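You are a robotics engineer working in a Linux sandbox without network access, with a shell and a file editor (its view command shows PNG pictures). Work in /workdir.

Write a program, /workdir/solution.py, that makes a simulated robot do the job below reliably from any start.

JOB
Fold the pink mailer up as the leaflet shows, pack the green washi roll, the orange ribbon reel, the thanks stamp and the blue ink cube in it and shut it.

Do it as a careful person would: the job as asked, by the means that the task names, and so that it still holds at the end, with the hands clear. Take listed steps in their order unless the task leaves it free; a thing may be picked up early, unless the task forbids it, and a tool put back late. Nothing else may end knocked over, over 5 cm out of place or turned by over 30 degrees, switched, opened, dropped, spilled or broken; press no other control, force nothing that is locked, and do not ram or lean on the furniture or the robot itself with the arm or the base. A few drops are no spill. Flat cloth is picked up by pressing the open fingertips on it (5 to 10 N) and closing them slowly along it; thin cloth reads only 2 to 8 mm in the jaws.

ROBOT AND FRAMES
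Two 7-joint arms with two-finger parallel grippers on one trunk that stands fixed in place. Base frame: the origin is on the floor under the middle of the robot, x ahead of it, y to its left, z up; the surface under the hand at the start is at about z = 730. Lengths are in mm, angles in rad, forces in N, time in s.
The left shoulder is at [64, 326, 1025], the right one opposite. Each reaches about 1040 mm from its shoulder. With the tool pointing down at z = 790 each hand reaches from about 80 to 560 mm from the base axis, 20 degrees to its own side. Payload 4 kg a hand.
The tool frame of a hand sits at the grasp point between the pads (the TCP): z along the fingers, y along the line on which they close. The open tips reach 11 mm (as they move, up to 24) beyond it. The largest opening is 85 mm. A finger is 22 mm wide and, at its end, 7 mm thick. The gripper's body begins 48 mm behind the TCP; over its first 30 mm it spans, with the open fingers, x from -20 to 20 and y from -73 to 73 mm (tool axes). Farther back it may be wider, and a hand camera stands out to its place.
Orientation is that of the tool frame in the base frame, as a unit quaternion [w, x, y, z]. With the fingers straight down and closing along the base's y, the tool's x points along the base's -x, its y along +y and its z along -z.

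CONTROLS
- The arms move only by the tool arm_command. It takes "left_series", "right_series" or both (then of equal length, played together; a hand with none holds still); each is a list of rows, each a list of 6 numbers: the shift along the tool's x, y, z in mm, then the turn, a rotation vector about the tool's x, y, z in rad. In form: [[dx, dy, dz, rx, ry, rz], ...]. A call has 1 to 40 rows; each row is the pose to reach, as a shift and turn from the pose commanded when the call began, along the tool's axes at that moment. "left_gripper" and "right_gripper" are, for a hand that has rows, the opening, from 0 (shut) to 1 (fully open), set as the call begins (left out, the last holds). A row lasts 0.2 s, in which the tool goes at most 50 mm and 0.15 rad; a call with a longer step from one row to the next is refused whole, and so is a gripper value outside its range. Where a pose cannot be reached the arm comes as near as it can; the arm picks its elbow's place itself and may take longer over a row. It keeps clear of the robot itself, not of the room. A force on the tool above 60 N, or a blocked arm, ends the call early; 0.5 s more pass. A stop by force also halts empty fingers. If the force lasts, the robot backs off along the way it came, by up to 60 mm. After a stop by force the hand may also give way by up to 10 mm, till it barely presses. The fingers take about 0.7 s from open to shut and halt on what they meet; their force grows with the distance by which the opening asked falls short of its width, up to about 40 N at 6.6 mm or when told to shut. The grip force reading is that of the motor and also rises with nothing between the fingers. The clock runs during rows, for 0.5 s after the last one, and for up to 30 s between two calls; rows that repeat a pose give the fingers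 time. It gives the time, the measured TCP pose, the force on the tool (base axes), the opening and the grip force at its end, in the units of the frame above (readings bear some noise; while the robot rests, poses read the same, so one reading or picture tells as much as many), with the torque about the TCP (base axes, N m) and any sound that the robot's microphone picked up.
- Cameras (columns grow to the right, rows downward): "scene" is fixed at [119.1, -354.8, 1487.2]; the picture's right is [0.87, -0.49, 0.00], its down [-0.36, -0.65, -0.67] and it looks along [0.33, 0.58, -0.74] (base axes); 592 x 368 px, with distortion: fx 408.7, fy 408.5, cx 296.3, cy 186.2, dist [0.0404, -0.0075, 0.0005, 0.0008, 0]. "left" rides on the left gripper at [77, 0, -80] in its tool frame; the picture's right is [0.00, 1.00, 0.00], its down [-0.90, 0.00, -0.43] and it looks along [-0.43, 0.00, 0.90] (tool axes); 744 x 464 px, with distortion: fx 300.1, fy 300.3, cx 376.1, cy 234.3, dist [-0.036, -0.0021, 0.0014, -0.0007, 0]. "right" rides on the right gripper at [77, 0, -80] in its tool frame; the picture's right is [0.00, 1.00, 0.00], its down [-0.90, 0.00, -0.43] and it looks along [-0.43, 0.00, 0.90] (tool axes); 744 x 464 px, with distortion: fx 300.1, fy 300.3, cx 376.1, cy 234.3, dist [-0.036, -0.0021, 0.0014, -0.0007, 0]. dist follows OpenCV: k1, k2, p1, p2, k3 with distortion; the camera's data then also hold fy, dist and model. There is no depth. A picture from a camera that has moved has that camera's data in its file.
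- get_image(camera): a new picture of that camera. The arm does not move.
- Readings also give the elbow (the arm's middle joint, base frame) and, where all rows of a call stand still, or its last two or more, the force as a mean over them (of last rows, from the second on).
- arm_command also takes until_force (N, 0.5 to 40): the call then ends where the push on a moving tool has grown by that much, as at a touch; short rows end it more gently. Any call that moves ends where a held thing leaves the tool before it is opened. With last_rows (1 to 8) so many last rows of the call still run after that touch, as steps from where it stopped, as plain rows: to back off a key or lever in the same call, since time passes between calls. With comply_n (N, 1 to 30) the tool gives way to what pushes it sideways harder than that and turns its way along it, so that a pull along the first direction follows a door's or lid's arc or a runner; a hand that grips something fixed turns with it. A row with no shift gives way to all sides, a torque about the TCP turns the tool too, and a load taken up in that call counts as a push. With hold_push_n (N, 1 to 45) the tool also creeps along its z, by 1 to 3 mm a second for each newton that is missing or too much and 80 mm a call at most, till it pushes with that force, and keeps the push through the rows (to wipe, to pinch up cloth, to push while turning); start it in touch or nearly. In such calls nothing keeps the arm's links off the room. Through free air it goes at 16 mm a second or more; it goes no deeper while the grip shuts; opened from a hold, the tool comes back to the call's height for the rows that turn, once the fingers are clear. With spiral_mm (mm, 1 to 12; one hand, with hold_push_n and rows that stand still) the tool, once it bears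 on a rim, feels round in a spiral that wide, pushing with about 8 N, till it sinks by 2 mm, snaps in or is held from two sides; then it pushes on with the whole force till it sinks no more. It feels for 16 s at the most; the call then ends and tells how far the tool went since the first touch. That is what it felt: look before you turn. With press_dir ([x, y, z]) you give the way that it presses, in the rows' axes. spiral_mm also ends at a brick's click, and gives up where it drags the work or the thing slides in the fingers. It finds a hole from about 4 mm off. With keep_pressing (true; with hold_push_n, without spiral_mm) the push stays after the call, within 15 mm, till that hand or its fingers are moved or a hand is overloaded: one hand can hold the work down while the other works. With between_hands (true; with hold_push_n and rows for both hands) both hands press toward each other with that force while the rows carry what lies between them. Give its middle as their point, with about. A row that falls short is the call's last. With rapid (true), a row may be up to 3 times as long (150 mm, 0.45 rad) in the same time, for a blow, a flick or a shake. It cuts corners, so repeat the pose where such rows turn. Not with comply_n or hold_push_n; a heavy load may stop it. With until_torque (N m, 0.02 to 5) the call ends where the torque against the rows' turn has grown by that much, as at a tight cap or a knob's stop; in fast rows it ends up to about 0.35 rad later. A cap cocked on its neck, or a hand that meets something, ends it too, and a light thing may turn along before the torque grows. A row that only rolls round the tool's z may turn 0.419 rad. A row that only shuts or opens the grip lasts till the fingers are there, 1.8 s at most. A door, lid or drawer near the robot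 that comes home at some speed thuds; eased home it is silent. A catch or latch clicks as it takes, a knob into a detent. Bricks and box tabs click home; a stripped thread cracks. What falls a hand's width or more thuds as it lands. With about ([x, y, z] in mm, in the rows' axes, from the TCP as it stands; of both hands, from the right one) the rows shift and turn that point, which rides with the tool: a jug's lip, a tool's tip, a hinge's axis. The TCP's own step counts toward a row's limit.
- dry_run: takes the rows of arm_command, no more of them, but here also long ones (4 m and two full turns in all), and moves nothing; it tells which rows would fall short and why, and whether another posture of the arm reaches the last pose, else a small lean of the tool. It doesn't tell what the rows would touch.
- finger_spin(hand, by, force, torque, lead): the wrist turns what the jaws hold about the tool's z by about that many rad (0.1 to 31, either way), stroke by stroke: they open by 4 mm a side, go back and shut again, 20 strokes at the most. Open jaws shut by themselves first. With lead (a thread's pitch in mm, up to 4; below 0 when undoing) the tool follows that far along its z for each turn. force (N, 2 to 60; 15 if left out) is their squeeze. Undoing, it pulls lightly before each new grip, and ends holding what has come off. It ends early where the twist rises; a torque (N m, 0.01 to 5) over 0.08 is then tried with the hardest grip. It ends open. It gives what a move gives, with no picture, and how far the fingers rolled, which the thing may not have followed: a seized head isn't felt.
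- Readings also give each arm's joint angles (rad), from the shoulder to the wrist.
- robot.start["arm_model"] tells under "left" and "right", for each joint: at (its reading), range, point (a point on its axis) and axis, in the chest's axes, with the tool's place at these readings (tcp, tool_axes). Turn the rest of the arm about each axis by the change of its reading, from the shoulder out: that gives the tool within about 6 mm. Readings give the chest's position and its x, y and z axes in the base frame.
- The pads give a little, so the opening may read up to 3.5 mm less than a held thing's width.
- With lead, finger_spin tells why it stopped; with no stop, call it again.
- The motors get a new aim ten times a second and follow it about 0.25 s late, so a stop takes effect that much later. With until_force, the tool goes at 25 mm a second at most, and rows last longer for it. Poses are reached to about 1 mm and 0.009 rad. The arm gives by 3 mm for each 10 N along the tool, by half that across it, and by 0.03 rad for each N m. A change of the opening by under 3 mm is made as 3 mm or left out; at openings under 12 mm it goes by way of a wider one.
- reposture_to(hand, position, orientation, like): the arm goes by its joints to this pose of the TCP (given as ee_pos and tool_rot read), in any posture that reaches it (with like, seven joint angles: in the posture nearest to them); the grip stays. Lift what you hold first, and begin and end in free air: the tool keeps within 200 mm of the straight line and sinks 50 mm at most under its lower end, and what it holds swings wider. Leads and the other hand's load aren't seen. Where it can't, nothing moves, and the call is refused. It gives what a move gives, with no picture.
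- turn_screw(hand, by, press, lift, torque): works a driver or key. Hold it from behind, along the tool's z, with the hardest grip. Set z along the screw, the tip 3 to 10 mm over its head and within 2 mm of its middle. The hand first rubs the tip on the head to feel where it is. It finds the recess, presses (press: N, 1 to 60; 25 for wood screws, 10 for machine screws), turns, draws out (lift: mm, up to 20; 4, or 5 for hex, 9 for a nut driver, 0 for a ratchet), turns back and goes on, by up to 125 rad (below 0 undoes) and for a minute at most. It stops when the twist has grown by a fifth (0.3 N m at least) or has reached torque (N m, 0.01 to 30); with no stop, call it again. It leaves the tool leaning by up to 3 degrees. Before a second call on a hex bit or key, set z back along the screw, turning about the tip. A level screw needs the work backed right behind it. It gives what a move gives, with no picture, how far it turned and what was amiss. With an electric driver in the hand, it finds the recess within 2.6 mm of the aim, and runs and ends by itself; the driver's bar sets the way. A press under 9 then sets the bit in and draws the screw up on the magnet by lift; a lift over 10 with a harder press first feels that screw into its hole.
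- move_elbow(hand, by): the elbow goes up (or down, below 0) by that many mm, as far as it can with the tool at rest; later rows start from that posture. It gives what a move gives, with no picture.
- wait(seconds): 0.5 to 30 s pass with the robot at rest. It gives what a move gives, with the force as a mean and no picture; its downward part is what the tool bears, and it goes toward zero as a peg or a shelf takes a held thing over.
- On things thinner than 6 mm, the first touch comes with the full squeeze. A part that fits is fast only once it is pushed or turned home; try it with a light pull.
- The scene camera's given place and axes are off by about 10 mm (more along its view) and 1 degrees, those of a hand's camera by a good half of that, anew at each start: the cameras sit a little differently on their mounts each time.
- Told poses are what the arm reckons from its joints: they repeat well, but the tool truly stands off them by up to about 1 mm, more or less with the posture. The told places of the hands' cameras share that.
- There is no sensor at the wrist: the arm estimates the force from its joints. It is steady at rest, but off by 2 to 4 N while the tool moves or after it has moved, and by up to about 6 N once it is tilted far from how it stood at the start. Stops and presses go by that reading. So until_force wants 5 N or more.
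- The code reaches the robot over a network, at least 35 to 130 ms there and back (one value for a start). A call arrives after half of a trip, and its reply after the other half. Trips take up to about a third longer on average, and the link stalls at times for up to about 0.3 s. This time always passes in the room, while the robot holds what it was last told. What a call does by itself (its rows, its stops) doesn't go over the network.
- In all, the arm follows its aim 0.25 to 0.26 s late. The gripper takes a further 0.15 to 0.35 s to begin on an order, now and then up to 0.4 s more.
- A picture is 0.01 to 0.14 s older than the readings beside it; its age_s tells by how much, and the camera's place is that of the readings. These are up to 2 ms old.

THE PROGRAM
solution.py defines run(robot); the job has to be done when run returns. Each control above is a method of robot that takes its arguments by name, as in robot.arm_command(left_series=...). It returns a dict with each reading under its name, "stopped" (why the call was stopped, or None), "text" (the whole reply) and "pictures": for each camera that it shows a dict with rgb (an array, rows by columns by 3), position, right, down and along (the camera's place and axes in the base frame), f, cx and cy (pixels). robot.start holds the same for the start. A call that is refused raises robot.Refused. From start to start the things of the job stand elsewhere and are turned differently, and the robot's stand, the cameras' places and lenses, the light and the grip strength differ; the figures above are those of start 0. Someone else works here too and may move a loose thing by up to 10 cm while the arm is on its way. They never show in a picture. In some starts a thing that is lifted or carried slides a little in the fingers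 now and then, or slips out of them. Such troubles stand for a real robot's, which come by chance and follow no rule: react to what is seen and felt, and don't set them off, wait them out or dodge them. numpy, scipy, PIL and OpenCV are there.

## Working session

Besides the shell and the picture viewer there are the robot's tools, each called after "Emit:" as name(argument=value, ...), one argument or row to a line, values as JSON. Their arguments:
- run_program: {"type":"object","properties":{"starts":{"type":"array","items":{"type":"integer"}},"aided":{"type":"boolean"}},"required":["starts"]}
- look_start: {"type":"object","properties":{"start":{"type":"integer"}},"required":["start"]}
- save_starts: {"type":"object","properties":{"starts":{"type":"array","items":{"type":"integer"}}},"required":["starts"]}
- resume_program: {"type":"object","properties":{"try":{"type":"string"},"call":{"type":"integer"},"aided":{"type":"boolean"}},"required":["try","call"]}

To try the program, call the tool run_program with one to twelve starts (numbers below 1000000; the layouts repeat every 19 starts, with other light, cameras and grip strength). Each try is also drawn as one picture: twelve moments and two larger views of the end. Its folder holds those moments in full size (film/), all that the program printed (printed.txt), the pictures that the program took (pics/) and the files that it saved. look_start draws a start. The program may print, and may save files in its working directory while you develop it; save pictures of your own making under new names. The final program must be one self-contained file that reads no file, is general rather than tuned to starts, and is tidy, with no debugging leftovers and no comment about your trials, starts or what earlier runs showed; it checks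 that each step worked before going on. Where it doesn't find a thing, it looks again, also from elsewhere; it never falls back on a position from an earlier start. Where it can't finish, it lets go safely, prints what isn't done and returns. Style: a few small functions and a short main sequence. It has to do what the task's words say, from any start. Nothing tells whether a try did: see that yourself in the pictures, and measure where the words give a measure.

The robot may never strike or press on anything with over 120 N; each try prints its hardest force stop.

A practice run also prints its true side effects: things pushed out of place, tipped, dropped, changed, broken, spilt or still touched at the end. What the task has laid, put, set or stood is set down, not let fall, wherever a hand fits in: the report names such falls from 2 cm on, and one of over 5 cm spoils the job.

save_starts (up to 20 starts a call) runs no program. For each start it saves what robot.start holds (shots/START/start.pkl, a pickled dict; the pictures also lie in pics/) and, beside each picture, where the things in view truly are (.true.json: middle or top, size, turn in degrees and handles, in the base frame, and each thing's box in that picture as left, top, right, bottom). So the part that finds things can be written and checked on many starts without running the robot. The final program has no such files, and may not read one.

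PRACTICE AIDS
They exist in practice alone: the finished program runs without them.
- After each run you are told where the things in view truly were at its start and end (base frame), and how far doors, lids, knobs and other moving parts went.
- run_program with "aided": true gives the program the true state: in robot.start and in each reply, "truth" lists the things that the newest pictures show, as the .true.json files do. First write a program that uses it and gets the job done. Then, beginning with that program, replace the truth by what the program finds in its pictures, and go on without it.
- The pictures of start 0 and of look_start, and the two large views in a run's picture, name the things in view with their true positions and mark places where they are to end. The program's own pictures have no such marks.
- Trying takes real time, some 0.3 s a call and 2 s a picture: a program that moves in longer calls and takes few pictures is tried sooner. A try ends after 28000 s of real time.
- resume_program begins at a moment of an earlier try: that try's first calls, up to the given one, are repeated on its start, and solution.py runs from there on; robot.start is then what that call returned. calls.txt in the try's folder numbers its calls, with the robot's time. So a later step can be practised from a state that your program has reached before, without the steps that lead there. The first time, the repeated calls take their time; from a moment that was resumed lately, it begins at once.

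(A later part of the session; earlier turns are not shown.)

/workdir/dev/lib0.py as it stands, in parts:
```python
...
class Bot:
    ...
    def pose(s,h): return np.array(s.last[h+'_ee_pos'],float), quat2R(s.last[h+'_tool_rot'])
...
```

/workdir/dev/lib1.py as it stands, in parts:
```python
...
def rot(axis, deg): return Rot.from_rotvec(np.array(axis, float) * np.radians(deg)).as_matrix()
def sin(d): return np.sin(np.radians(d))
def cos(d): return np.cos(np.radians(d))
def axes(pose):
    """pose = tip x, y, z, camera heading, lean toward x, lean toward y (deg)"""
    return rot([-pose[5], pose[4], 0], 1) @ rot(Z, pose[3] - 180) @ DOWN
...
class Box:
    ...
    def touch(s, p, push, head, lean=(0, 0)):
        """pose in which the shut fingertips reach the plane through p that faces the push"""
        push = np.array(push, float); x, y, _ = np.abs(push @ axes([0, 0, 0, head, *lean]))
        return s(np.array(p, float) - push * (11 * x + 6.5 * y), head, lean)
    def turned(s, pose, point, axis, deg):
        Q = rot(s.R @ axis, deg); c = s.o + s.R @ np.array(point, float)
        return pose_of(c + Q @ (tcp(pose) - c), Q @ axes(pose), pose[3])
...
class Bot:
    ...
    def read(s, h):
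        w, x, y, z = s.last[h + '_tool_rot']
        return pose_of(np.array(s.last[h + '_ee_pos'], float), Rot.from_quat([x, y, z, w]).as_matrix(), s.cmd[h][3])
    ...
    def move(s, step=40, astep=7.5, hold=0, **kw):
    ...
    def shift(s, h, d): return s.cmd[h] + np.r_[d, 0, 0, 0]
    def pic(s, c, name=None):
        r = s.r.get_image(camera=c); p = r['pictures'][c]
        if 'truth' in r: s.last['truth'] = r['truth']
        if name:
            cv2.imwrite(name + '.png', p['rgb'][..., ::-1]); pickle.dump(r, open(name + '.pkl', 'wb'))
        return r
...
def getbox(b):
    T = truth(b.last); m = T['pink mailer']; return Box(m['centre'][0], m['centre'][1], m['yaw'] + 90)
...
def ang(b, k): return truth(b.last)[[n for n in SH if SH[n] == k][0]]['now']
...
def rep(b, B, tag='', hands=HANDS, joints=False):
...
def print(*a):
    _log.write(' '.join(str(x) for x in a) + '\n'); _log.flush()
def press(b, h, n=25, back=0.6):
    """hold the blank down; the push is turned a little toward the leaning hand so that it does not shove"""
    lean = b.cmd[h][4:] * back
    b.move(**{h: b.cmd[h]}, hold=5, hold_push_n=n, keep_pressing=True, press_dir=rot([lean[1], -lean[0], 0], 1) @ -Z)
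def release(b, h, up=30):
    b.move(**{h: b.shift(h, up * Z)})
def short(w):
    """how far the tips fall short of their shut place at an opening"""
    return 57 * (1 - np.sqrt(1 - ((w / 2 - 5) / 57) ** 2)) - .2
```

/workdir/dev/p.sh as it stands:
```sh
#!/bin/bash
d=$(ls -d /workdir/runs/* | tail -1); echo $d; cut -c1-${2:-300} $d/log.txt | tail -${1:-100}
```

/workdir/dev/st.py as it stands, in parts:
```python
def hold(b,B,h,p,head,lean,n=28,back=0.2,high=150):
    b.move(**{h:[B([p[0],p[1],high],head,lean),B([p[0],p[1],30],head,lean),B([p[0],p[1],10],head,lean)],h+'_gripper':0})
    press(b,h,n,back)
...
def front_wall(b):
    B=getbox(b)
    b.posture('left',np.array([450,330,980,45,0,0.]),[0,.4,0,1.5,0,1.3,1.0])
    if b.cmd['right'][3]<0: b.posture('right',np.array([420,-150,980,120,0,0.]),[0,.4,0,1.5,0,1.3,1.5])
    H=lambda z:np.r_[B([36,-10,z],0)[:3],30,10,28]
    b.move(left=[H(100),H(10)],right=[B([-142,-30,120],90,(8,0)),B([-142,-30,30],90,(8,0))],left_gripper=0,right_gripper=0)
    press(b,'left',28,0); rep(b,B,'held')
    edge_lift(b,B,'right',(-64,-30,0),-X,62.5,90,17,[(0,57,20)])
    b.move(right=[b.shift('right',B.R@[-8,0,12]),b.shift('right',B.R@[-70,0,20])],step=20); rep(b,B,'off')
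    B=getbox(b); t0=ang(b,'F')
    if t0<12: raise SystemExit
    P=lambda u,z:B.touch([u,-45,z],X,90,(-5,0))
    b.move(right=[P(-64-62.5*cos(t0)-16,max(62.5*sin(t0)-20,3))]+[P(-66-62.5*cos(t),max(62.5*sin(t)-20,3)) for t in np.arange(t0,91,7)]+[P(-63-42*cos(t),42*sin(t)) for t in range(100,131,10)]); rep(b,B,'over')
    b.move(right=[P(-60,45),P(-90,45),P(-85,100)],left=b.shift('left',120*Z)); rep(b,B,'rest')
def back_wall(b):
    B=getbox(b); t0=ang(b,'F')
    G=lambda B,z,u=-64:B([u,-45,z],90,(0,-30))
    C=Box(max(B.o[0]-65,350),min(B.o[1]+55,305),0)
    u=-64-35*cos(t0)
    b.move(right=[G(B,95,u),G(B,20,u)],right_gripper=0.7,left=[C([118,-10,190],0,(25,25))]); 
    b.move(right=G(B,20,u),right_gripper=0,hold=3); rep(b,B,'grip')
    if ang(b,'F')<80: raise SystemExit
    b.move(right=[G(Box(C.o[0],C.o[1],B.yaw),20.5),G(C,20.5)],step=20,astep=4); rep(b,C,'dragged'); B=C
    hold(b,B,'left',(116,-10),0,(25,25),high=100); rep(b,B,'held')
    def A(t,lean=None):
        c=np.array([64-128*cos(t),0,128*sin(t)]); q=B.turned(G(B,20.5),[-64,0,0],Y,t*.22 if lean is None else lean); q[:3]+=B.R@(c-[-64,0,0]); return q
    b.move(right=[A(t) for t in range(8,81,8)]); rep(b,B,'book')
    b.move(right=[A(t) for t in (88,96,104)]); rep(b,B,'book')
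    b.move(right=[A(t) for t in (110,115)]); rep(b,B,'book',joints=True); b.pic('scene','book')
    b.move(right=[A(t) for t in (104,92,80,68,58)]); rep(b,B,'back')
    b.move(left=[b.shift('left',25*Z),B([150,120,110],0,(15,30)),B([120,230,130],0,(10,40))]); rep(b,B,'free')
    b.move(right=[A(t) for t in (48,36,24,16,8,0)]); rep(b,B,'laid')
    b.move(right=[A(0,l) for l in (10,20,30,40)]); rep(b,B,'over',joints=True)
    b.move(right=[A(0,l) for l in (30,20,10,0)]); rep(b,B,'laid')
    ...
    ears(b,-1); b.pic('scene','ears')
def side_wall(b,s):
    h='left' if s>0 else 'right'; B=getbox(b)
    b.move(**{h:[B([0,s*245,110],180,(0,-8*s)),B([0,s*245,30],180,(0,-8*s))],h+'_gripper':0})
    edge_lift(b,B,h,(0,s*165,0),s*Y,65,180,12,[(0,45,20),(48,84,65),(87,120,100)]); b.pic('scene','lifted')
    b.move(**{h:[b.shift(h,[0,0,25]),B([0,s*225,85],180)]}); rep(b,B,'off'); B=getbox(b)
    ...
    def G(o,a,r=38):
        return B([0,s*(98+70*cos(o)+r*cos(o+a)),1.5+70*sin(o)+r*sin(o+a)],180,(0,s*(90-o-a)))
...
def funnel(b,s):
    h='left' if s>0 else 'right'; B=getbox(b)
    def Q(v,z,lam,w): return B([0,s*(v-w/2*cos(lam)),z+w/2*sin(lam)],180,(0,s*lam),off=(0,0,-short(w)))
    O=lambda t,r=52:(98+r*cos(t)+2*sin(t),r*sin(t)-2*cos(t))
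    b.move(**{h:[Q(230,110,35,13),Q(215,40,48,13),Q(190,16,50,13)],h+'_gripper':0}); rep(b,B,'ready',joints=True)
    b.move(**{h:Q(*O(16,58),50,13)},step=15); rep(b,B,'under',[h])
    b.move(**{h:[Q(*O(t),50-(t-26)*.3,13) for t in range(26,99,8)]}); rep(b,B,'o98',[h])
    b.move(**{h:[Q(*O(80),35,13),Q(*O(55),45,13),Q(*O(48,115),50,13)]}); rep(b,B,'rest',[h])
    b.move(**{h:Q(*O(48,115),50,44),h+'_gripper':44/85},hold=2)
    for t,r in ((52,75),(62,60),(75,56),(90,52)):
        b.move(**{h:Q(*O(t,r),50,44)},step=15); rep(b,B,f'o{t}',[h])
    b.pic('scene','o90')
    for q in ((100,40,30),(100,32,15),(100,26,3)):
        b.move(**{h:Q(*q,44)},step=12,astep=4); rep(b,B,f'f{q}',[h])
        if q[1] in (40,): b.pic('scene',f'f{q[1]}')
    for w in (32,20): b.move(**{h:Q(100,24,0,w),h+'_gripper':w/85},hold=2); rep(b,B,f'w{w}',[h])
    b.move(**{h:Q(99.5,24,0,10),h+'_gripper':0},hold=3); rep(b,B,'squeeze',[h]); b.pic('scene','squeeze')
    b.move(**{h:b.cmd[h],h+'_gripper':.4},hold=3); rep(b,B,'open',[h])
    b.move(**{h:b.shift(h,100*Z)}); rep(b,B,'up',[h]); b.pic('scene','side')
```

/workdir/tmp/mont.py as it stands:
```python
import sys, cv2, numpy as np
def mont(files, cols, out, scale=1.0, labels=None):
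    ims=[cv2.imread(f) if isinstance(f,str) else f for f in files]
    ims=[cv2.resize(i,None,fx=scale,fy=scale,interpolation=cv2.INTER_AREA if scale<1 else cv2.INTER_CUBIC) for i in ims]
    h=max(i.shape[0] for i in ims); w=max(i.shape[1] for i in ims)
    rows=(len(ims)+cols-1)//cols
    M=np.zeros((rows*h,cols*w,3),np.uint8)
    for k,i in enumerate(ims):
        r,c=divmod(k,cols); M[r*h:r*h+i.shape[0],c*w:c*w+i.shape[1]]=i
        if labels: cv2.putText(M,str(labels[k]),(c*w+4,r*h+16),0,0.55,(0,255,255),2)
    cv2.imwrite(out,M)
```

```bash
cd /workdir && dev/p.sh 70 260
```

```text
/workdir/runs/025_start0
[start] t=137 l:(1,25,6) e(0,0,0) F(-3,4,24) r:(-5,-158,125) e(0,0,0) F(-0,2,-1) w43 | box(0,0,1) y0 t0 F=62 B=45 lid=2 LFe=66 LBe=65 RFe=66 RBe=69 Ro=22 Ri=62 
[ready] t=139 l:(1,25,6) e(-0,-0,0) F(-3,4,24) q[ 0.1  0.8  0.7  2.3 -1.2  0.9 -0. ] r:(0,-185,21) e(0,1,-0) F(-1,2,-1) q[ 0.   1.2 -0.8  2.1  0.6 -0.2  2.3] | box(0,0,1) y0 t0 
[under] t=141 r:(1,-159,20) e(1,-9,1) F(-1,-19,8) | box(1,5,1) y0 t0 Rt=4 Ri=103 
[o98] t=143 r:(2,-86,61) e(2,2,5) F(-0,-3,8) | box(1,7,1) y0 t0 F=59 RFe=109 RBe=112 Ro=100 Rt=-1 Ri=62 
[rest] t=145 r:(-0,-171,89) e(-0,1,-0) F(-1,2,-0) | box(1,7,1) y0 t0 F=58 RFe=66 RBe=69 Ro=48 
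[o52] t=148 r:(-1,-129,72) e(-1,1,-1) F(-0,-1,1) w44 | box(1,7,1) y0 t0 Rt=1 Ri=74 
[o62] t=148 r:(0,-111,67) e(0,1,-0) F(-2,-1,1) w45 | box(1,7,1) y0 t0 RFe=68 Ro=55 Rt=2 Ri=84 
[o75] t=149 r:(-0,-98,69) e(-0,0,0) F(-2,-1,0) w45 | box(1,7,1) y0 t0 B=43 RFe=75 RBe=79 Ro=67 Rt=1 Ri=80 
[o90] t=150 r:(0,-84,67) e(0,-0,0) F(-1,-1,3) w45 | box(1,7,1) y0 t0 F=57 RFe=84 RBe=92 Ro=80 Rt=0 Ri=74 
[f(100, 40, 30)] t=152 r:(0,-71,64) e(0,9,15) F(-3,5,18) w47 | box(1,7,1) y0 t0 F=58 B=44 RFe=100 Ro=94 Ri=73 Rw=1 
[f(100, 32, 15)] t=154 r:(0,-63,62) e(0,15,27) F(-3,5,28) w47 | box(1,7,1) y0 t0 F=60 B=48 RFe=114 RBe=122 Ro=102 Rt=4 Ri=70 
  TEXT ['stopped in row 3 (right hand): the arm was blocked; the commanded pose is now the measured one']
STOPPED stopped in row 3 (right hand): the arm was blocked; the commanded pose is now the measured one
[f(100, 26, 3)] t=156 r:(1,-56,65) e(-2,-1,1) F(-3,-1,3) w44 | box(1,7,1) y0 t0 B=49 RFe=116 RBe=125 Ri=73 
  TEXT ['stopped in row 4 (right hand): the held thing left the tool; the commanded pose is now the measured one']
STOPPED stopped in row 4 (right hand): the held thing left the tool; the commanded pose is now the measured one
[w32] t=158 r:(1,-58,67) e(-1,-1,1) F(-2,-2,4) w31 | box(1,7,1) y0 t0 B=51 RFe=128 RBe=128 Ro=106 Ri=72 
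  TEXT ['stopped in row 4 (right hand): the arm was blocked; the commanded pose is now the measured one']
STOPPED stopped in row 4 (right hand): the arm was blocked; the commanded pose is now the measured one
[w20] t=160 r:(1,-63,68) e(-1,-1,1) F(-2,-2,3) w18 | box(1,6,1) y0 t0 F=56 B=52 RFe=128 RBe=130 Ro=107 Rt=2 Ri=73 
  TEXT ['stopped in row 2 (right hand): the held thing left the tool; the commanded pose is now the measured one']
STOPPED stopped in row 2 (right hand): the held thing left the tool; the commanded pose is now the measured one
[squeeze] t=160 r:(1,-63,68) e(0,-1,1) F(0,-1,3) | box(1,6,1) y0 t0 F=56 RFe=136 RBe=134 Ro=110 Rt=4 Ri=70 
[open] t=163 r:(2,-61,69) e(0,1,2) F(1,4,6) w34 | box(1,6,1) y0 t0 F=55 B=50 RFe=121 RBe=124 Ro=105 Rt=2 
[up] t=165 r:(1,-62,166) e(0,0,0) F(1,0,-0) w34 | box(1,6,1) y0 t0 B=47 RFe=74 RBe=75 Ro=61 Ri=71 
```

```bash
cd /workdir
cat > dev/geo.py <<'EOF'
import numpy as np, sys, os, builtins
_d=os.getcwd(); os.chdir('/tmp'); sys.path.insert(0,'/workdir/dev')
from lib1 import *
os.chdir(_d); print=builtins.print
from matplotlib.path import Path
EOF
python3 -c "import matplotlib" 2>&1 | tail -1
cat > dev/geo.py <<'EOF'
import numpy as np, sys, os, builtins
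_d=os.getcwd(); os.chdir('/tmp'); sys.path.insert(0,'/workdir/dev')
from lib1 import *
os.chdir(_d); print=builtins.print
def sym(pts): return pts+[(u,-v) for u,v in pts[::-1]]
def blank():
    P={'base':(None,None,None,sym([(-64,98),(64,98)])),
       'F':('base',(-64,0),Y,sym([(-126.5,95),(-64,95)])),
       'B':('base',(64,0),-Y,sym([(64,95),(127,95)])),
       'lid':('B',(127,0),-Y,sym([(127,88),(252,88)])),
       'tuck':('lid',(252,0),-Y,sym([(252,83),(296,83),(308,70)]))}
    for k,s in (('L',1),('R',-1)):
        m=lambda pts:[(u,s*v) for u,v in pts]
        ear=[(66,95),(124,95),(122,132),(110,155),(66,155)]
        P[k+'Fe']=('F',(0,s*95),s*X,m([(-u,v) for u,v in ear])); P[k+'Be']=('B',(0,s*95),s*X,m(ear))
        P[k+'o']=('base',(0,s*98),s*X,m([(-65,98),(65,98),(65,161),(-65,161)]))
        P[k+'t']=(k+'o',(0,s*161),s*X,m([(-61,161),(61,161),(61,168),(-61,168)]))
        P[k+'i']=(k+'t',(0,s*168),s*X,m([(-61,168),(61,168),(59,230),(-59,230)]))
        P[k+'w']=('lid',(0,s*87),s*X,m([(131,87),(245,87),(227,142),(185,142),(160,134),(140,115)]))
    return P
PAN=blank()
def frames(A):
    T={'base':(np.eye(3),np.zeros(3))}
    for k,(par,pt,ax,_) in PAN.items():
        if par: 
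            R0,t0=T[par]; R=rot(ax,A.get(k,0)); c=np.r_[pt,1.5]; T[k]=(R0@R,t0+R0@(c-R@c))
    return T
def _samples(poly):
    poly=np.array(poly,np.float32); lo,hi=poly.min(0),poly.max(0)
    g=[(u,v) for u in np.arange(lo[0],hi[0],6) for v in np.arange(lo[1],hi[1],6) if cv2.pointPolygonTest(poly,(float(u),float(v)),False)>0]
    for a,b in zip(poly,np.roll(poly,1,0)): g+=list(np.linspace(a,b,int(np.linalg.norm(a-b)/3)+2))
    return np.c_[np.array(g),np.full(len(g),1.5)]
SAM={k:_samples(v[3]) for k,v in PAN.items()}
def toolboxes(w):
    s=short(max(w,10))*(w>10); h=w/2; bx=[]
    for g in (1,-1):
        def add(n,x,y0,y1,h0,h1): bx.append((n,-x,x,*sorted((g*y0,g*y1)),h0,h1))
        add('tip',11,h,h+6.5,s,s+7); add('fing',11,h,h+12.5,s+7,s+40)
        add('link',14,h+2,h+24,s+40,s+46)
        e=67+6*w/85
        for k in range(6):
            f=(k+1)/6; add('link',17,(h+4)*(1-f),(h+34)*(1-f)+e*f,s+46+(46-s)*k/6,s+46+(46-s)*f)
        add('link',20,0,e,92,104)
    bx+=[('body',-20,20,-30,30,72,104),('body',-38,38,-45,45,104,175),('blk',-55,0,-25,25,104,149),('cam',55,100,-22,22,100,134),('cam',30,60,-15,15,120,149),('mod',35,80,-55,55,174,194),('wrist',-46,46,-46,46,150,380)]
    return bx
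def local(pose,pts):
    q=(pts-pose[:3])@axes(pose); q[:,2]*=-1; return q
def dist(q,b):
    lo=np.array(b[1::2]); hi=np.array(b[2::2]); d=np.maximum(lo-q,q-hi)
    return (np.linalg.norm(np.maximum(d,0),axis=1)+np.minimum(d.max(1),0)).min()
def corners(pose,w,n=2):
    out={}
    for b in toolboxes(w):
        g=np.array(np.meshgrid(*[np.linspace(b[1+2*i],b[2+2*i],n) for i in range(3)])).reshape(3,-1).T*[1,1,-1]
        out.setdefault(b[0],[]).append(pose[:3]+g@axes(pose).T)
    return {k:np.vstack(v) for k,v in out.items()}
def clr(pose,w,A,lim=8,other=None,skip=()):
    """pose in a Box(0,0,0) frame"""
    T=frames(A); res={}
    for k,S in SAM.items():
        if k in skip: continue
        q=local(pose,S@T[k][0].T+T[k][1]+[0,0,730])
        for b in toolboxes(w):
            d=dist(q,b)-1.5
            if d<lim: res[b[0],k]=min(d,res.get((b[0],k),99))
    for n,c in corners(pose,w).items():
        if n not in('tip','fing') and c[:,2].min()-730<30: res[n,'z']=c[:,2].min()-730
    if other:
        for n,c in corners(other[0],other[1],5).items():
            q=local(pose,c)
            for b in toolboxes(w):
                d=dist(q,b)
                if d<15: res[b[0],'o'+n]=min(d,res.get((b[0],'o'+n),99))
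        wd=np.linalg.norm((pose[:3]-333*axes(pose)[:,2])-(other[0][:3]-333*axes(other[0])[:,2]))
        if wd<150: res['wrists','']=wd
    return ' '.join(f'{a}-{b}:{d:.0f}' for (a,b),d in res.items())
def reach(pose,h,xc,yc):
    wr=pose[:3]-333*axes(pose)[:,2]+[xc,yc,0]
    return np.linalg.norm(wr-([64,326,1025] if h=='left' else [61,-332,1025]))
def reaches(pose,h): return '/'.join(f'{reach(pose,h,*c):.0f}' for c in ((350,115),(350,305),(438,250),(400,305)))
B0=Box(0,0,0)
EOF
cat > tmp/c1.py <<'EOF'
import sys; sys.path.insert(0,'/workdir/dev')
from geo import *
B=B0
H=B([0,-195,0],-90,(0,-15),off=(0,0,-short(70)))
print('holder',reaches(H,'right'))
def S(t,back=0):
    r=np.interp(t,[90,150],[222,150]); lean=(np.interp(t,[30,90,160],[10,0,0]),15)
    if t<=90: return B.touch([64+244*cos(t)+2+back,-10,244*sin(t)-22],-X,90,lean)
    return B.touch([64+r*cos(t)+2,-10,r*sin(t)+2],-X,90,lean)
for t in (30,45,60,75,90,105,120,135,150,160):
    A=dict(B=t,F=50); p=S(t)
    print(t,reaches(p,'left'),clr(p,0,A,other=(H,70)),'| H',clr(H,70,A,skip=('Ri',)))
print('front')
H=B([15,-10,3],180,(-8,-25)); print(reaches(H,'right'))
for t in (50,70,90,110,130,150,165,172):
    A=dict(B=88,F=t)
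    p=B.touch([-66-62.5*cos(t),45,max(62.5*sin(t)-20,3)],X,90,(-5,20)) if t<=90 else B.touch([-64-45*cos(t)-1.5*sin(t),45,45*sin(t)+1.5-1.5*cos(t)],X,90,(-5,20))
    print(t,reaches(p,'left'),clr(p,0,A,other=(H,0)),'| H',clr(H,0,A,skip=('base',)))
print('ears')
H=B([0,-25,3],180,(-8,-25))
s=1
for e in (1,-1):
  for f in (-25,0,20,40,60,80,100,120,140,155):
    def E(f,t=26,r=42):
        d=np.array([-e*sin(f),s*cos(f),0]); n=np.array([-e*cos(f),-s*sin(f),0])
        lean=(np.interp(f,[20,80],[0,-20]) if e>0 else np.interp(f,[90,150],[0,0]),s*np.interp(f,[40,150],[35,20]))
        return B.touch(np.array([e*64,s*95,t])+r*d-1.5*n,n,90*s,lean)
    A=dict(B=88,F=88,LBe=f if e>0 else 80,LFe=0 if e>0 else f); p=E(f)
    print(e,f,reaches(p,'left'),clr(p,0,A,other=(H,0)))
EOF
python3 tmp/c1.py
```

```text
ModuleNotFoundError: No module named 'matplotlib'
holder 335/460/484/493
30 653/641/725/690 fing-tuck:-2 | H 
45 615/603/685/650 fing-tuck:-2 | H 
60 569/555/635/602 fing-tuck:-3 | H 
75 516/501/576/545 tip-tuck:5 fing-tuck:-4 | H 
90 457/440/511/481 tip-tuck:0 fing-tuck:-6 | H 
105 403/384/454/425 tip-tuck:0 fing-tuck:-3 link-tuck:-4 | H 
120 353/331/401/372 tip-lid:-0 fing-lid:1 tip-tuck:2 fing-tuck:-1 link-tuck:-4 | H 
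135 312/287/359/330 tip-lid:-1 fing-lid:1 link-tuck:5 | H 
150 285/257/333/302 tip-lid:-1 fing-lid:1 | H 
160 268/238/316/285 tip-lid:-2 fing-lid:2 | H 
front
394/551/554/577
50 160/205/251/243 tip-F:8 fing-F:-4 | H link-z:25
70 180/221/271/260 tip-F:5 fing-F:-4 | H link-z:25
90 201/238/291/279 tip-F:1 fing-F:-4 | H link-z:25
110 216/251/307/293 tip-F:-0 fing-F:-1 | H link-z:25
130 227/261/318/303 tip-F:-1 fing-F:0 | H link-z:25
150 235/267/327/311 tip-F:-1 fing-F:2 | H fing-F:7 link-F:0 link-z:25
165 238/270/330/314 tip-base:8 tip-F:-2 fing-F:3 | H fing-F:3 link-F:7 link-z:25
172 239/270/331/314 tip-base:3 tip-F:-2 fing-F:4 | H tip-F:4 fing-F:3 link-z:25
ears
1 -25 393/481/526/522 tip-LBe:-1 fing-LBe:-8 blk-Lw:-0
1 0 377/472/512/511 tip-LBe:-1 fing-LBe:-8
1 20 365/463/502/502 tip-LBe:-0 fing-LBe:-3
1 40 318/425/458/461 tip-LBe:0 fing-LBe:-1
1 60 264/376/406/411 tip-LBe:1 fing-LBe:-0
1 80 212/325/352/358 tip-LBe:-0 fing-LBe:2
1 100 200/299/332/334 link-LFe:7 tip-LBe:1 fing-LBe:3
1 120 198/279/319/316 link-LFe:6 tip-LBe:2 fing-LBe:3
1 140 205/264/313/304 link-lid:5 tip-LBe:2 fing-LBe:0 link-Lw:3
1 155 216/261/315/303 link-lid:-3 tip-LBe:2 fing-LBe:1 link-Lw:-4
-1 -25 222/356/373/385 tip-LFe:-1 fing-LFe:-8
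-1 0 244/374/393/405 tip-LFe:-1 fing-LFe:-8
-1 20 255/382/404/414 tip-LFe:-1 fing-LFe:-3
-1 40 266/388/412/421 tip-LFe:0 fing-LFe:-2
-1 60 269/380/410/415 tip-LFe:0 fing-LFe:1
-1 80 271/367/404/404 tip-LFe:0 fing-LFe:3
-1 100 270/352/395/391 tip-LFe:1 fing-LFe:3
-1 120 268/334/384/375 link-F:8 tip-LFe:1 fing-LFe:1 link-LFe:8
-1 140 263/313/368/356 link-F:0 tip-LFe:2 fing-LFe:-0 link-LFe:3 link-LBe:8
-1 155 257/298/356/341 link-F:-1 tip-LFe:1 fing-LFe:-2 link-LFe:-1
```

```bash
cd /workdir && ls shots/0 shots/0/pics; python3 - <<'EOF'
import json,glob
for k in range(19):
    T={}
    for f in glob.glob(f'shots/{k}/pics/*.true.json'):
        d=json.load(open(f)); d=d if isinstance(d,list) else d.get('things',d)
        for t in d: T[t['name']]=t
    o=[f"{n[:8]}({t['centre'][0]:.0f},{t['centre'][1]:.0f})" for n,t in sorted(T.items()) if 'centre' in t and not n.startswith('pink mailer ')]
    print(k,' '.join(o))
EOF
python3 - <<'EOF'
import sys; sys.path.insert(0,'/workdir/tmp')
from mont import mont
mont([f'/workdir/runs/019_start{k}/room{i}.png' for k in (0,9) for i in (0,1)],2,'/workdir/tmp/m.png',0.6)
EOF
```

```text
shots/0:
pics
start.pkl

shots/0/pics:
000_left.json
000_left.png
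000_left.true.json
000_right.json
000_right.png
000_right.true.json
000_scene.json
000_scene.png
000_scene.true.json
0 blue ink(410,-31) green wa(314,-5) orange r(387,-114) pink mai(412,252) teal t-s(588,-250) thanks s(291,-88)
1 bamboo t(479,-87) blue ink(524,-39) green wa(425,-50) orange r(533,-125) pink mai(462,262) thanks s(434,-135)
2 bamboo t(411,-196) blue ink(463,-155) green wa(363,-150) orange r(459,-241) pink mai(407,174) thanks s(359,-236)
3 blue ink(441,-95) green wa(344,-119) orange r(461,-179) pink mai(415,193) thanks s(364,-202)
4 bamboo t(550,-83) blue ink(604,-45) green wa(504,-35) orange r(596,-130) pink mai(439,280) teal t-s(638,-299) thanks s(496,-121)
5 bamboo t(458,-238) blue ink(414,-189) green wa(417,-289) orange r(500,-187) pink mai(460,176) teal t-s(688,-349) thanks s(503,-287)
6 bamboo t(331,-173) blue ink(280,-214) green wa(380,-218) orange r(283,-128) pink mai(405,230) teal t-s(588,-250) thanks s(383,-132)
7 blue ink(288,-90) green wa(324,-183) orange r(369,-59) pink mai(380,278) thanks s(405,-152)
8 bamboo t(382,-148) blue ink(438,-114) green wa(339,-98) orange r(424,-199) pink mai(396,229) teal t-s(588,-349) thanks s(325,-182) wooden h(749,-310)
9 bamboo t(373,-328) blue ink(340,-271) green wa(322,-369) orange r(425,-286) pink mai(407,60) thanks s(407,-384)
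10 blue ink(327,-198) green wa(335,-298) orange r(412,-191) pink mai(436,158) teal t-s(638,-399) thanks s(421,-291)
11 bamboo t(365,-170) blue ink(317,-215) green wa(417,-210) orange r(313,-129) pink mai(369,222) teal t-s(588,-349) thanks s(413,-124)
12 bamboo t(377,-182) blue ink(427,-139) green wa(327,-139) orange r(426,-225) pink mai(400,142) teal t-s(588,-400) thanks s(326,-225)
13 bamboo t(379,-206) blue ink(426,-160) box leaf(812,93) green wa(327,-165) orange r(431,-246) pink mai(391,138) teal t-s(588,-400) thanks s(331,-251)
14 bamboo t(457,-119) blue ink(400,-85) box leaf(855,166) green wa(432,-180) orange r(482,-58) pink mai(355,267) thanks s(514,-153)
15 blue ink(285,-207) box leaf(817,114) green wa(321,-300) orange r(365,-176) pink mai(390,147) teal t-s(588,-399) thanks s(401,-269)
16 blue ink(415,-207) box leaf(820,50) green wa(315,-214) orange r(420,-293) pink mai(354,119) teal t-s(588,-450) thanks s(321,-299)
17 bamboo t(420,-190) blue ink(458,-244) green wa(468,-145) orange r(373,-236) pink mai(503,195) teal t-s(688,-350) thanks s(382,-136)
18 bamboo t(380,-145) blue ink(434,-106) green wa(334,-98) orange r(427,-192) pink mai(418,205) teal t-s(588,-350) thanks s(327,-183) wooden h(749,-310)
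```

View /workdir/tmp/m.png

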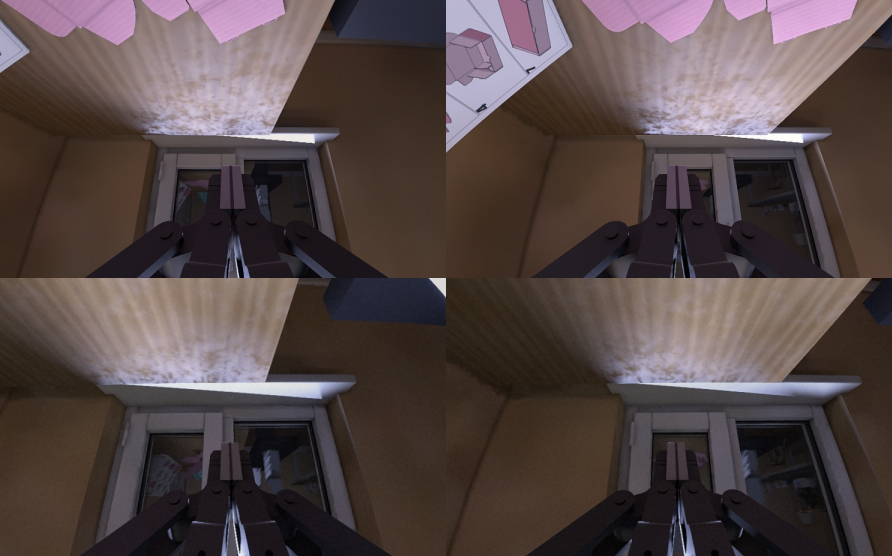

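```bash
cd /workdir && python3 - <<'EOF'
import pickle,numpy as np,cv2
np.set_printoptions(precision=0,suppress=True)
def ray(p,px):
    K=np.array([[p['f'],0,p['cx']],[0,p.get('fy',p['f']),p['cy']],[0,0,1]]); q=cv2.undistortPoints(np.array([[px]],float),K,np.array(p['dist']))[0,0]
    return np.array(p['position']),q[0]*np.array(p['right'])+q[1]*np.array(p['down'])+np.array(p['along'])
def tri(a,b):
    (o1,d1),(o2,d2)=a,b; t=np.linalg.lstsq(np.c_[d1,-d2],o2-o1,rcond=None)[0]; return o1+t[0]*d1
f=lambda x,y,c,r:((x-446*c)/.6,(y-278*r)/.6)
for r,k in enumerate((0,9)):
    P=[pickle.load(open(f'runs/019_start{k}/room{i}.pkl','rb'))['pictures']['left'] for i in (0,1)]
    print(k,[np.array(p['position']) for p in P])
    pts={0:dict(tablecorner=((272,132),(768,133)),sill=((339,131),(829,131)),frame=((318,153),(803,153))),
         9:dict(tablecorner=((267,381),(780,381)),sill=((355,380),(860,380)),frame=((317,410),(813,410)))}[k]
    for n,(a,b) in pts.items():
        ra,rb=ray(P[0],f(*a,0,r)),ray(P[1],f(*b,1,r)); print(n,tri(ra,rb), ra[0]+ra[1]*(730-ra[0][2])/ra[1][2] if n[0]=='t' else '')
EOF
```

```text
0 [array([ 350.,  254., 1030.]), array([ 550.,  255., 1030.])]
tablecorner [173. 875. 711.] [184. 837. 730.]
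sill [-125.  918.  682.] 
frame [ -95. 1067.  725.] 
9 [array([ 350.,  255., 1029.]), array([ 550.,  255., 1030.])]
tablecorner [226. 688. 708.] [234. 658. 730.]
sill [-60. 705. 688.] 
frame [ -6. 866. 711.] 
```

```bash
cd /workdir
cat > tmp/c1.py <<'EOF'
import sys; sys.path.insert(0,'/workdir/dev')
from geo import *
B=B0
R=lambda p,h:f'{reach(p,h,410,305):.0f}'
print('front')
H=B([15,10,3],180,(-8,28)); print(R(H,'left'))
for t in (40,70,90,110,130,150,165,172):
    A=dict(B=88,F=t)
    p=B.touch([-66-62.5*cos(t),-40,max(62.5*sin(t)-20,3)],X,180,(-5,-20)) if t<=90 else B.touch([-64-45*cos(t)-1.5*sin(t),-40,45*sin(t)+1.5-1.5*cos(t)],X,180,(-5,-20))
    print(t,R(p,'right'),clr(p,0,A,other=(H,0)),'| H',clr(H,0,A,skip=('base',)))
print('ears')
for s,h in ((-1,'right'),(1,'left')):
 H=B([5,-s*20,3],180,(-8,-s*28))
 for e in (1,-1):
  for f in (-25,0,20,40,60,80,100,120,140,155):
    def E(f,t=28,r=42):
        d=np.array([-e*sin(f),s*cos(f),0]); n=np.array([-e*cos(f),-s*sin(f),0])
        lean=(np.interp(f,[20,80],[0,-10]) if e>0 else 0,s*np.interp(f,[20,130],[42 if e>0 else 25,20]))
        return B.touch(np.array([e*64,s*95,t])+r*d-1.5*n,n,180,lean)
    K='L' if s>0 else 'R'
    A={'B':88,'F':88,K+'Be':f if e>0 else 80,K+'Fe':0 if e>0 else f}; p=E(f)
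    print(s,e,f,R(p,h),clr(p,0,A,other=(H,0)))
EOF
python3 tmp/c1.py; sed -n 8,20p runs/021_start0/calls.txt | tr '\n' ';'
```

```text
front
348
40 523 fing-F:2 link-F:8 | H link-z:22
70 535 tip-F:6 fing-F:2 link-F:8 | H cam-F:6 link-z:22
90 544 tip-F:1 fing-F:1 link-F:8 | H cam-F:6 link-z:22
110 552 tip-F:-0 fing-F:2 | H link-z:22
130 558 tip-F:-0 fing-F:3 | H link-z:22
150 562 tip-F:-1 fing-F:4 link-olink:9 | H fing-F:7 link-F:-0 link-LFe:4 link-z:22
165 564 tip-F:-1 fing-F:3 link-olink:4 | H fing-F:3 link-F:4 link-z:22
172 564 tip-base:4 fing-base:8 tip-F:-1 fing-F:3 link-olink:3 | H tip-F:4 fing-F:3 link-z:22
ears
-1 1 -25 528 tip-RBe:-1 fing-RBe:-7 link-Rw:3
-1 1 0 508 tip-RBe:-1 fing-RBe:-2 link-Rw:-0
-1 1 20 495 tip-RBe:-0 fing-RBe:-0 link-Rw:1
-1 1 40 481 tip-RBe:0 fing-RBe:-0 link-Rw:5
-1 1 60 475 tip-RBe:1 fing-RBe:-0
-1 1 80 480 tip-RBe:0 fing-RBe:-1 blk-Rw:8
-1 1 100 506 tip-RBe:1 fing-RBe:-1
-1 1 120 533 tip-RBe:1 fing-RBe:-0 blk-Rw:8
-1 1 140 555 blk-lid:5 tip-RBe:2 fing-RBe:1 blk-Rw:3
-1 1 155 566 blk-lid:-3 tip-RBe:2 fing-RBe:1 blk-Rw:-3
-1 -1 -25 450 tip-RFe:-1 fing-RFe:-7
-1 -1 0 452 tip-RFe:-1 fing-RFe:-2
-1 -1 20 459 tip-RFe:-1 fing-RFe:-1
-1 -1 40 475 tip-RFe:1 fing-RFe:-0
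-1 -1 60 495 tip-RFe:1 fing-RFe:-2
-1 -1 80 516 tip-RFe:1 fing-RFe:-2
-1 -1 100 534 tip-RFe:1 fing-RFe:-1
-1 -1 120 547 tip-RFe:1 fing-RFe:-0
-1 -1 140 557 tip-RFe:2 fing-RFe:-1
-1 -1 155 560 tip-RFe:1 fing-RFe:1
1 1 -25 550 tip-LBe:-1 fing-LBe:-7 link-Lw:3
1 1 0 542 tip-LBe:-1 fing-LBe:-2 link-Lw:-0
1 1 20 532 tip-LBe:-0 fing-LBe:-0 link-Lw:1
1 1 40 493 tip-LBe:0 fing-LBe:-0 link-Lw:5
1 1 60 450 tip-LBe:1 fing-LBe:-0
1 1 80 406 tip-LBe:0 fing-LBe:-1 blk-Lw:8
1 1 100 382 tip-LBe:1 fing-LBe:-1
1 1 120 365 tip-LBe:1 fing-LBe:-0 blk-Lw:8
1 1 140 358 blk-lid:5 tip-LBe:2 fing-LBe:1 blk-Lw:3
1 1 155 361 blk-lid:-3 tip-LBe:2 fing-LBe:1 blk-Lw:-3
1 -1 -25 354 tip-LFe:-1 fing-LFe:-7
1 -1 0 374 tip-LFe:-1 fing-LFe:-2
1 -1 20 385 tip-LFe:-1 fing-LFe:-1
1 -1 40 392 tip-LFe:1 fing-LFe:-0
1 -1 60 394 tip-LFe:1 fing-LFe:-2
1 -1 80 390 tip-LFe:1 fing-LFe:-2
1 -1 100 383 tip-LFe:1 fing-LFe:-1
1 -1 120 374 tip-LFe:1 fing-LFe:-0
1 -1 140 362 tip-LFe:2 fing-LFe:-1
1 -1 155 352 tip-LFe:1 fing-LFe:1
8 27.6 s arm_command;9 29.4 s arm_command;10 31.4 s arm_command;11 34.0 s arm_command;12 37.3 s arm_command;13 39.1 s arm_command;14 40.9 s arm_command;15 43.5 s arm_command;16 44.7 s arm_command;17 46.0 s arm_command;18 46.1 s get_image;19 47.8 s arm_command;20 50.4 s arm_command;
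```

```bash
cd /workdir && python3 - <<'EOF'
s=open('/workdir/dev/st.py').read()
a=s.index("def back_wall"); c=s.index("def side_wall")
s=s[:a]+'''def G(B,z,u=-64): return B([u,-45,z],90,(0,-30))
def drag(b):
    B=getbox(b); t0=ang(b,'F')
    C=Box(max(B.o[0]-65,350),305,0)
    u=-64-35*cos(t0)
    b.move(right=[G(B,95,u),G(B,20,u)],right_gripper=0.7,left=[C([118,-10,190],0,(25,25))]); 
    b.move(right=G(B,20,u),right_gripper=0,hold=3); rep(b,B,'grip')
    if ang(b,'F')<80: raise SystemExit
    b.move(right=[G(Box(C.o[0],C.o[1],B.yaw),20.5),G(C,20.5)],step=20,astep=4); rep(b,C,'dragged')
    return C
def book(b,B):
    hold(b,B,'left',(116,-10),0,(20,25),high=100); rep(b,B,'held')
    def A(t):
        c=np.array([64-128*cos(t),0,128*sin(t)]); q=B.turned(G(B,20.5),[-64,0,0],Y,t*.22); q[:3]+=B.R@(c-[-64,0,0]); return q
    b.move(right=[A(t) for t in range(10,91,10)]+[A(t) for t in (80,68,56,44)]); rep(b,B,'back')
    b.move(left=[b.shift('left',25*Z),B([140,120,110],0,(15,30)),B([120,200,200],30,(10,30))]); rep(b,B,'free')
    C=Box(410,305,0)
    b.move(right=[A(t) for t in (33,22,11,0)]+[G(C,20.5)]); rep(b,C,'laid')
    b.move(right=b.cmd['right'],right_gripper=0.7,hold=2); rep(b,C,'let go')
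def lid_swing(b,top=160):
    B=getbox(b); t0=ang(b,'B')
    H=lambda z:B([0,-200,z],90,(0,-28),off=(0,0,-short(60)))
    def S(t,back=0,up=0):
        r=np.interp(t,[90,150],[222,150]); lean=(np.interp(t,[30,90],[8,0]),15)
        if t<=90: return B.touch([64+244*cos(t)+2+back,-20,244*sin(t)-25+up],-X,180,lean)
        return B.touch([64+r*cos(t)+2*sin(t),-20,r*sin(t)-2*cos(t)+up],-X,180,lean)
    b.move(right=[G(B,110),H(110),H(30),H(12)],left=[S(t0,0,110),S(t0,22,60),S(t0,22)])
    press(b,'right',25,0.2); rep(b,B,'held',joints=True)
    for ts in (np.arange(t0,91,9),(99,108,117),(126,135,144),(152,top)):
        b.move(left=[S(t) for t in ts]); rep(b,B,f'swing{ts[-1]}')
    b.pic('scene','swing')
    b.move(left=[S(t) for t in (150,138,126,114,102,90,80,70)]+[S(70,15,80)]); rep(b,B,'rest')
def base_hold(b,B,h,u=20):
    s=1 if h=='left' else -1
    hold(b,B,h,(u,14*s),180,(-10,22*s),25,high=130); rep(b,B,'held')
def front_over(b,top=168):
    B=getbox(b); t0=ang(b,'F')
    def P(t,back=0):
        if t<=90: return B.touch([-66-62.5*cos(t)-back,-45,max(62.5*sin(t)-20,3)],X,180,(-5,-20))
        return B.touch([-64-45*cos(t)-1.5*sin(t),-45,45*sin(t)+1.5-1.5*cos(t)],X,180,(-5,-20))
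    release(b,'right',100)
    b.move(left=[B([100,20,290],180,(-5,20)),B([0,20,290],180,(-10,22)),B([10,14,150],180,(-10,22))],right=B([-130,-100,110],180,(-5,-20)),right_gripper=0)
    B=getbox(b); base_hold(b,B,'left')
    b.move(right=[P(t0,15)+[0,0,50,0,0,0],P(t0,15)]+[P(t) for t in np.arange(t0,131,10)]); rep(b,B,'over')
    b.move(right=[P(t) for t in (140,150,160,top)]); rep(b,B,'over')
    b.move(right=[P(t) for t in (155,140,125,110,95,80,65)]+[P(65)+[0,0,60,0,0,0]]); rep(b,B,'rest')
def ears(b,s):
    B=getbox(b); h='left' if s>0 else 'right'
    for e in (-1,1):
        def E(f,t=28,r=44):
            d=np.array([-e*sin(f),s*cos(f),0]); n=np.array([-e*cos(f),-s*sin(f),0])
            lean=(np.interp(f,[20,80,140],[0,-10,-16]) if e>0 else 0,s*np.interp(f,[20,130],[46 if e>0 else 25,20]))
            return B.touch(np.array([e*64,s*95,t])+r*d-1.5*n,n,180,lean)
        start=E(0); start[:3]+=B.R@[e*22,0,0]
        out=start.copy(); out[:3]+=B.R@[0,s*(70 if e>0 else 20),60]
        b.move(**{h:[out,start]}); rep(b,B,'behind',[h])
        b.move(**{h:[E(f) for f in range(0,151,15)]}); rep(b,B,f'ear{s}{e}',[h])
        b.move(**{h:[E(120),E(90),E(60),B([e*10,s*190,100],180,(0,s*30))]}); rep(b,B,'rest',[])
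def swap(b,h):
    """hand h takes over the holding"""
    o='left' if h=='right' else 'right'; s=1 if o=='left' else -1; B=getbox(b)
    b.move(**{o:[b.shift(o,[0,0,110]),B([-30,s*170,130],180,(-5,s*22))]})
    base_hold(b,getbox(b),h,5)
'''+s[c:]
s=s.replace("""    b.move(right=[P(-60,45),P(-90,45),P(-85,100)],left=b.shift('left',120*Z)); rep(b,B,'rest')""","""    b.move(right=[P(-60,45),P(-100,45),P(-95,100)]); release(b,'left',120); rep(b,B,'rest')""")
a=s.index("    b.move(**{h:[Q(230,110,35,13)"); c=s.index("    b.move(**{h:Q(*O(48,115),50,44)")
s=s[:a]+'''    b.move(**{h:[Q(230,100,35,85),Q(215,45,45,85),Q(185,16,48,85)],h+'_gripper':1}); rep(b,B,'ready',joints=True)
    b.move(**{h:Q(*O(18),50,85)},step=15); rep(b,B,'under',[h])
    b.move(**{h:[Q(*O(t),50,85) for t in range(26,99,8)]}); rep(b,B,'o98',[h])
    b.move(**{h:[Q(*O(80),50,85),Q(*O(60),50,85),Q(*O(48),50,85),Q(*O(48,130),50,85)]}); rep(b,B,'rest',[h])
'''+s[c:]
open('/workdir/dev/st.py','w').write(s)
EOF
cat > dev/e1.py <<'EOF'
def run(robot):
    b=Bot(robot); B=Box(350,305,0); rep(b,B,'start')
    book(b,B); lid_swing(b); front_over(b); ears(b,-1); swap(b,'right'); ears(b,1); b.pic('scene','ears')
EOF
cat dev/lib1.py dev/st.py dev/e1.py > solution.py
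```

```text
(no output)
```

Emit:
resume_program(
  try="runs/021_start0",
  call=12,
  aided=true,
)

```text
start 0: the program ran to its end; ended at 121 s after 37 calls; force stops 1, the hardest at 60 N; side effects: swap box is still touched; picture: runs/026_start0/film.png
truly, at the start (base frame, mm): pink mailer middle [412.0, 252.0, 731.0], turned -63.0 degrees; green washi roll middle [314.0, -5.0, 743.0], turned 75.0 degrees; pink mailer inside top [416.0, 254.0, 733.0], turned -63.0 degrees; orange ribbon reel middle [387.0, -114.0, 743.0], turned -125.0 degrees; thanks stamp middle [291.0, -88.0, 743.0], turned -99.0 degrees; blue ink cube middle [410.0, -31.0, 743.0], turned -111.0 degrees; pink mailer back wall middle [497.0, 296.0, 731.0], turned to -0.0 degrees (shut 90.0, open 0.0); teal t-shirt middle [588.0, -250.0, 763.0], its own corners (two of the hem, then the upper outer ends) [[509.0, -197.0, 732.0], [684.0, -177.0, 735.0], [655.0, -245.0, 731.0], [566.0, -253.0, 731.0]], the middle of its top edge [652.0, -267.0, 732.0], 18% lying open; pink mailer right back ear middle [553.0, 185.0, 731.0], turned to 0.0 degrees (shut 90.0, open 0.0); pink mailer lid middle [581.0, 338.0, 731.0], turned to -0.0 degrees (shut 90.0, open 0.0); pink mailer right outer wall middle [472.0, 136.0, 731.0], turned to 0.0 degrees (shut 90.0, open 0.0); pink mailer left back ear middle [439.0, 405.0, 731.0], turned to 0.0 degrees (shut 90.0, open 0.0); pink mailer left outer wall middle [353.0, 367.0, 731.0], turned to 0.0 degrees (shut 90.0, open 0.0); pink mailer front wall middle [328.0, 208.0, 731.0], turned to 0.0 degrees (shut 90.0, open 0.0); pink mailer right lid wing middle [632.0, 241.0, 731.0], turned to 0.0 degrees (shut 90.0, open 0.0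); pink mailer right wall top middle [488.0, 105.0, 731.0], turned to 0.0 degrees (shut 90.0, open 0.0)
truly, at the end (base frame, mm): pink mailer middle [396.0, 332.0, 731.0], turned -89.0 degrees; green washi roll middle [314.0, -5.0, 743.0], turned 75.0 degrees; pink mailer inside top [400.0, 332.0, 733.0], turned -89.0 degrees; orange ribbon reel middle [387.0, -114.0, 743.0], turned -125.0 degrees; thanks stamp middle [291.0, -88.0, 743.0], turned -99.0 degrees; blue ink cube middle [410.0, -31.0, 743.0], turned -111.0 degrees; pink mailer front wall middle [315.0, 330.0, 758.0], turned to 58.4 degrees (shut 90.0, open 0.0); pink mailer back wall middle [488.0, 334.0, 744.0], turned to 24.2 degrees (shut 90.0, open 0.0); pink mailer right outer wall middle [399.0, 202.0, 732.0], turned to 0.2 degrees (shut 90.0, open 0.0); pink mailer left inner wall middle [390.0, 531.0, 732.0], turned to -0.0 degrees (shut 90.0, open 0.0); pink mailer left wall top middle [391.0, 497.0, 732.0], turned to -0.0 degrees (shut 90.0, open 0.0); pink mailer right front ear middle [316.0, 207.0, 755.0], turned to -7.3 degrees (shut 90.0, open 0.0); pink mailer right back ear middle [490.0, 211.0, 744.0], turned to 0.3 degrees (shut 90.0, open 0.0); pink mailer left outer wall middle [392.0, 462.0, 732.0], turned to 0.1 degrees (shut 90.0, open 0.0); pink mailer right wall top middle [400.0, 167.0, 732.0], turned to -0.2 degrees (shut 90.0, open 0.0); pink mailer left back ear middle [484.0, 458.0, 743.0], turned to -1.6 degrees (shut 90.0, open 0.0)
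truly, parts that move: pink mailer back wall turns from 90 (shut) to 0 (open) degrees: -0 at the start, -0 to 36.4 on the way, 24.2 at the end; pink mailer right back ear turns from 90 (shut) to 0 (open) degrees: 0 at the start, 0 to 0.3 on the way, 0.3 at the end; pink mailer lid turns from 90 (shut) to 0 (open) degrees: -0 at the start, -0.7 to 3.9 on the way, 0.4 at the end; pink mailer right outer wall turns from 90 (shut) to 0 (open) degrees: 0 at the start, 0 to 0.4 on the way, 0.2 at the end; pink mailer left back ear turns from 90 (shut) to 0 (open) degrees: 0 at the start, -1.6 to 0.1 on the way, -1.6 at the end; pink mailer left outer wall turns from 90 (shut) to 0 (open) degrees: 0 at the start, 0 to 0.2 on the way, 0.1 at the end; pink mailer front wall turns from 90 (shut) to 0 (open) degrees: 0 at the start, 0 to 146.9 on the way, 58.4 at the end; pink mailer right lid wing turns from 90 (shut) to 0 (open) degrees: 0 at the start, 0 to 0.4 on the way, 0.4 at the end
```

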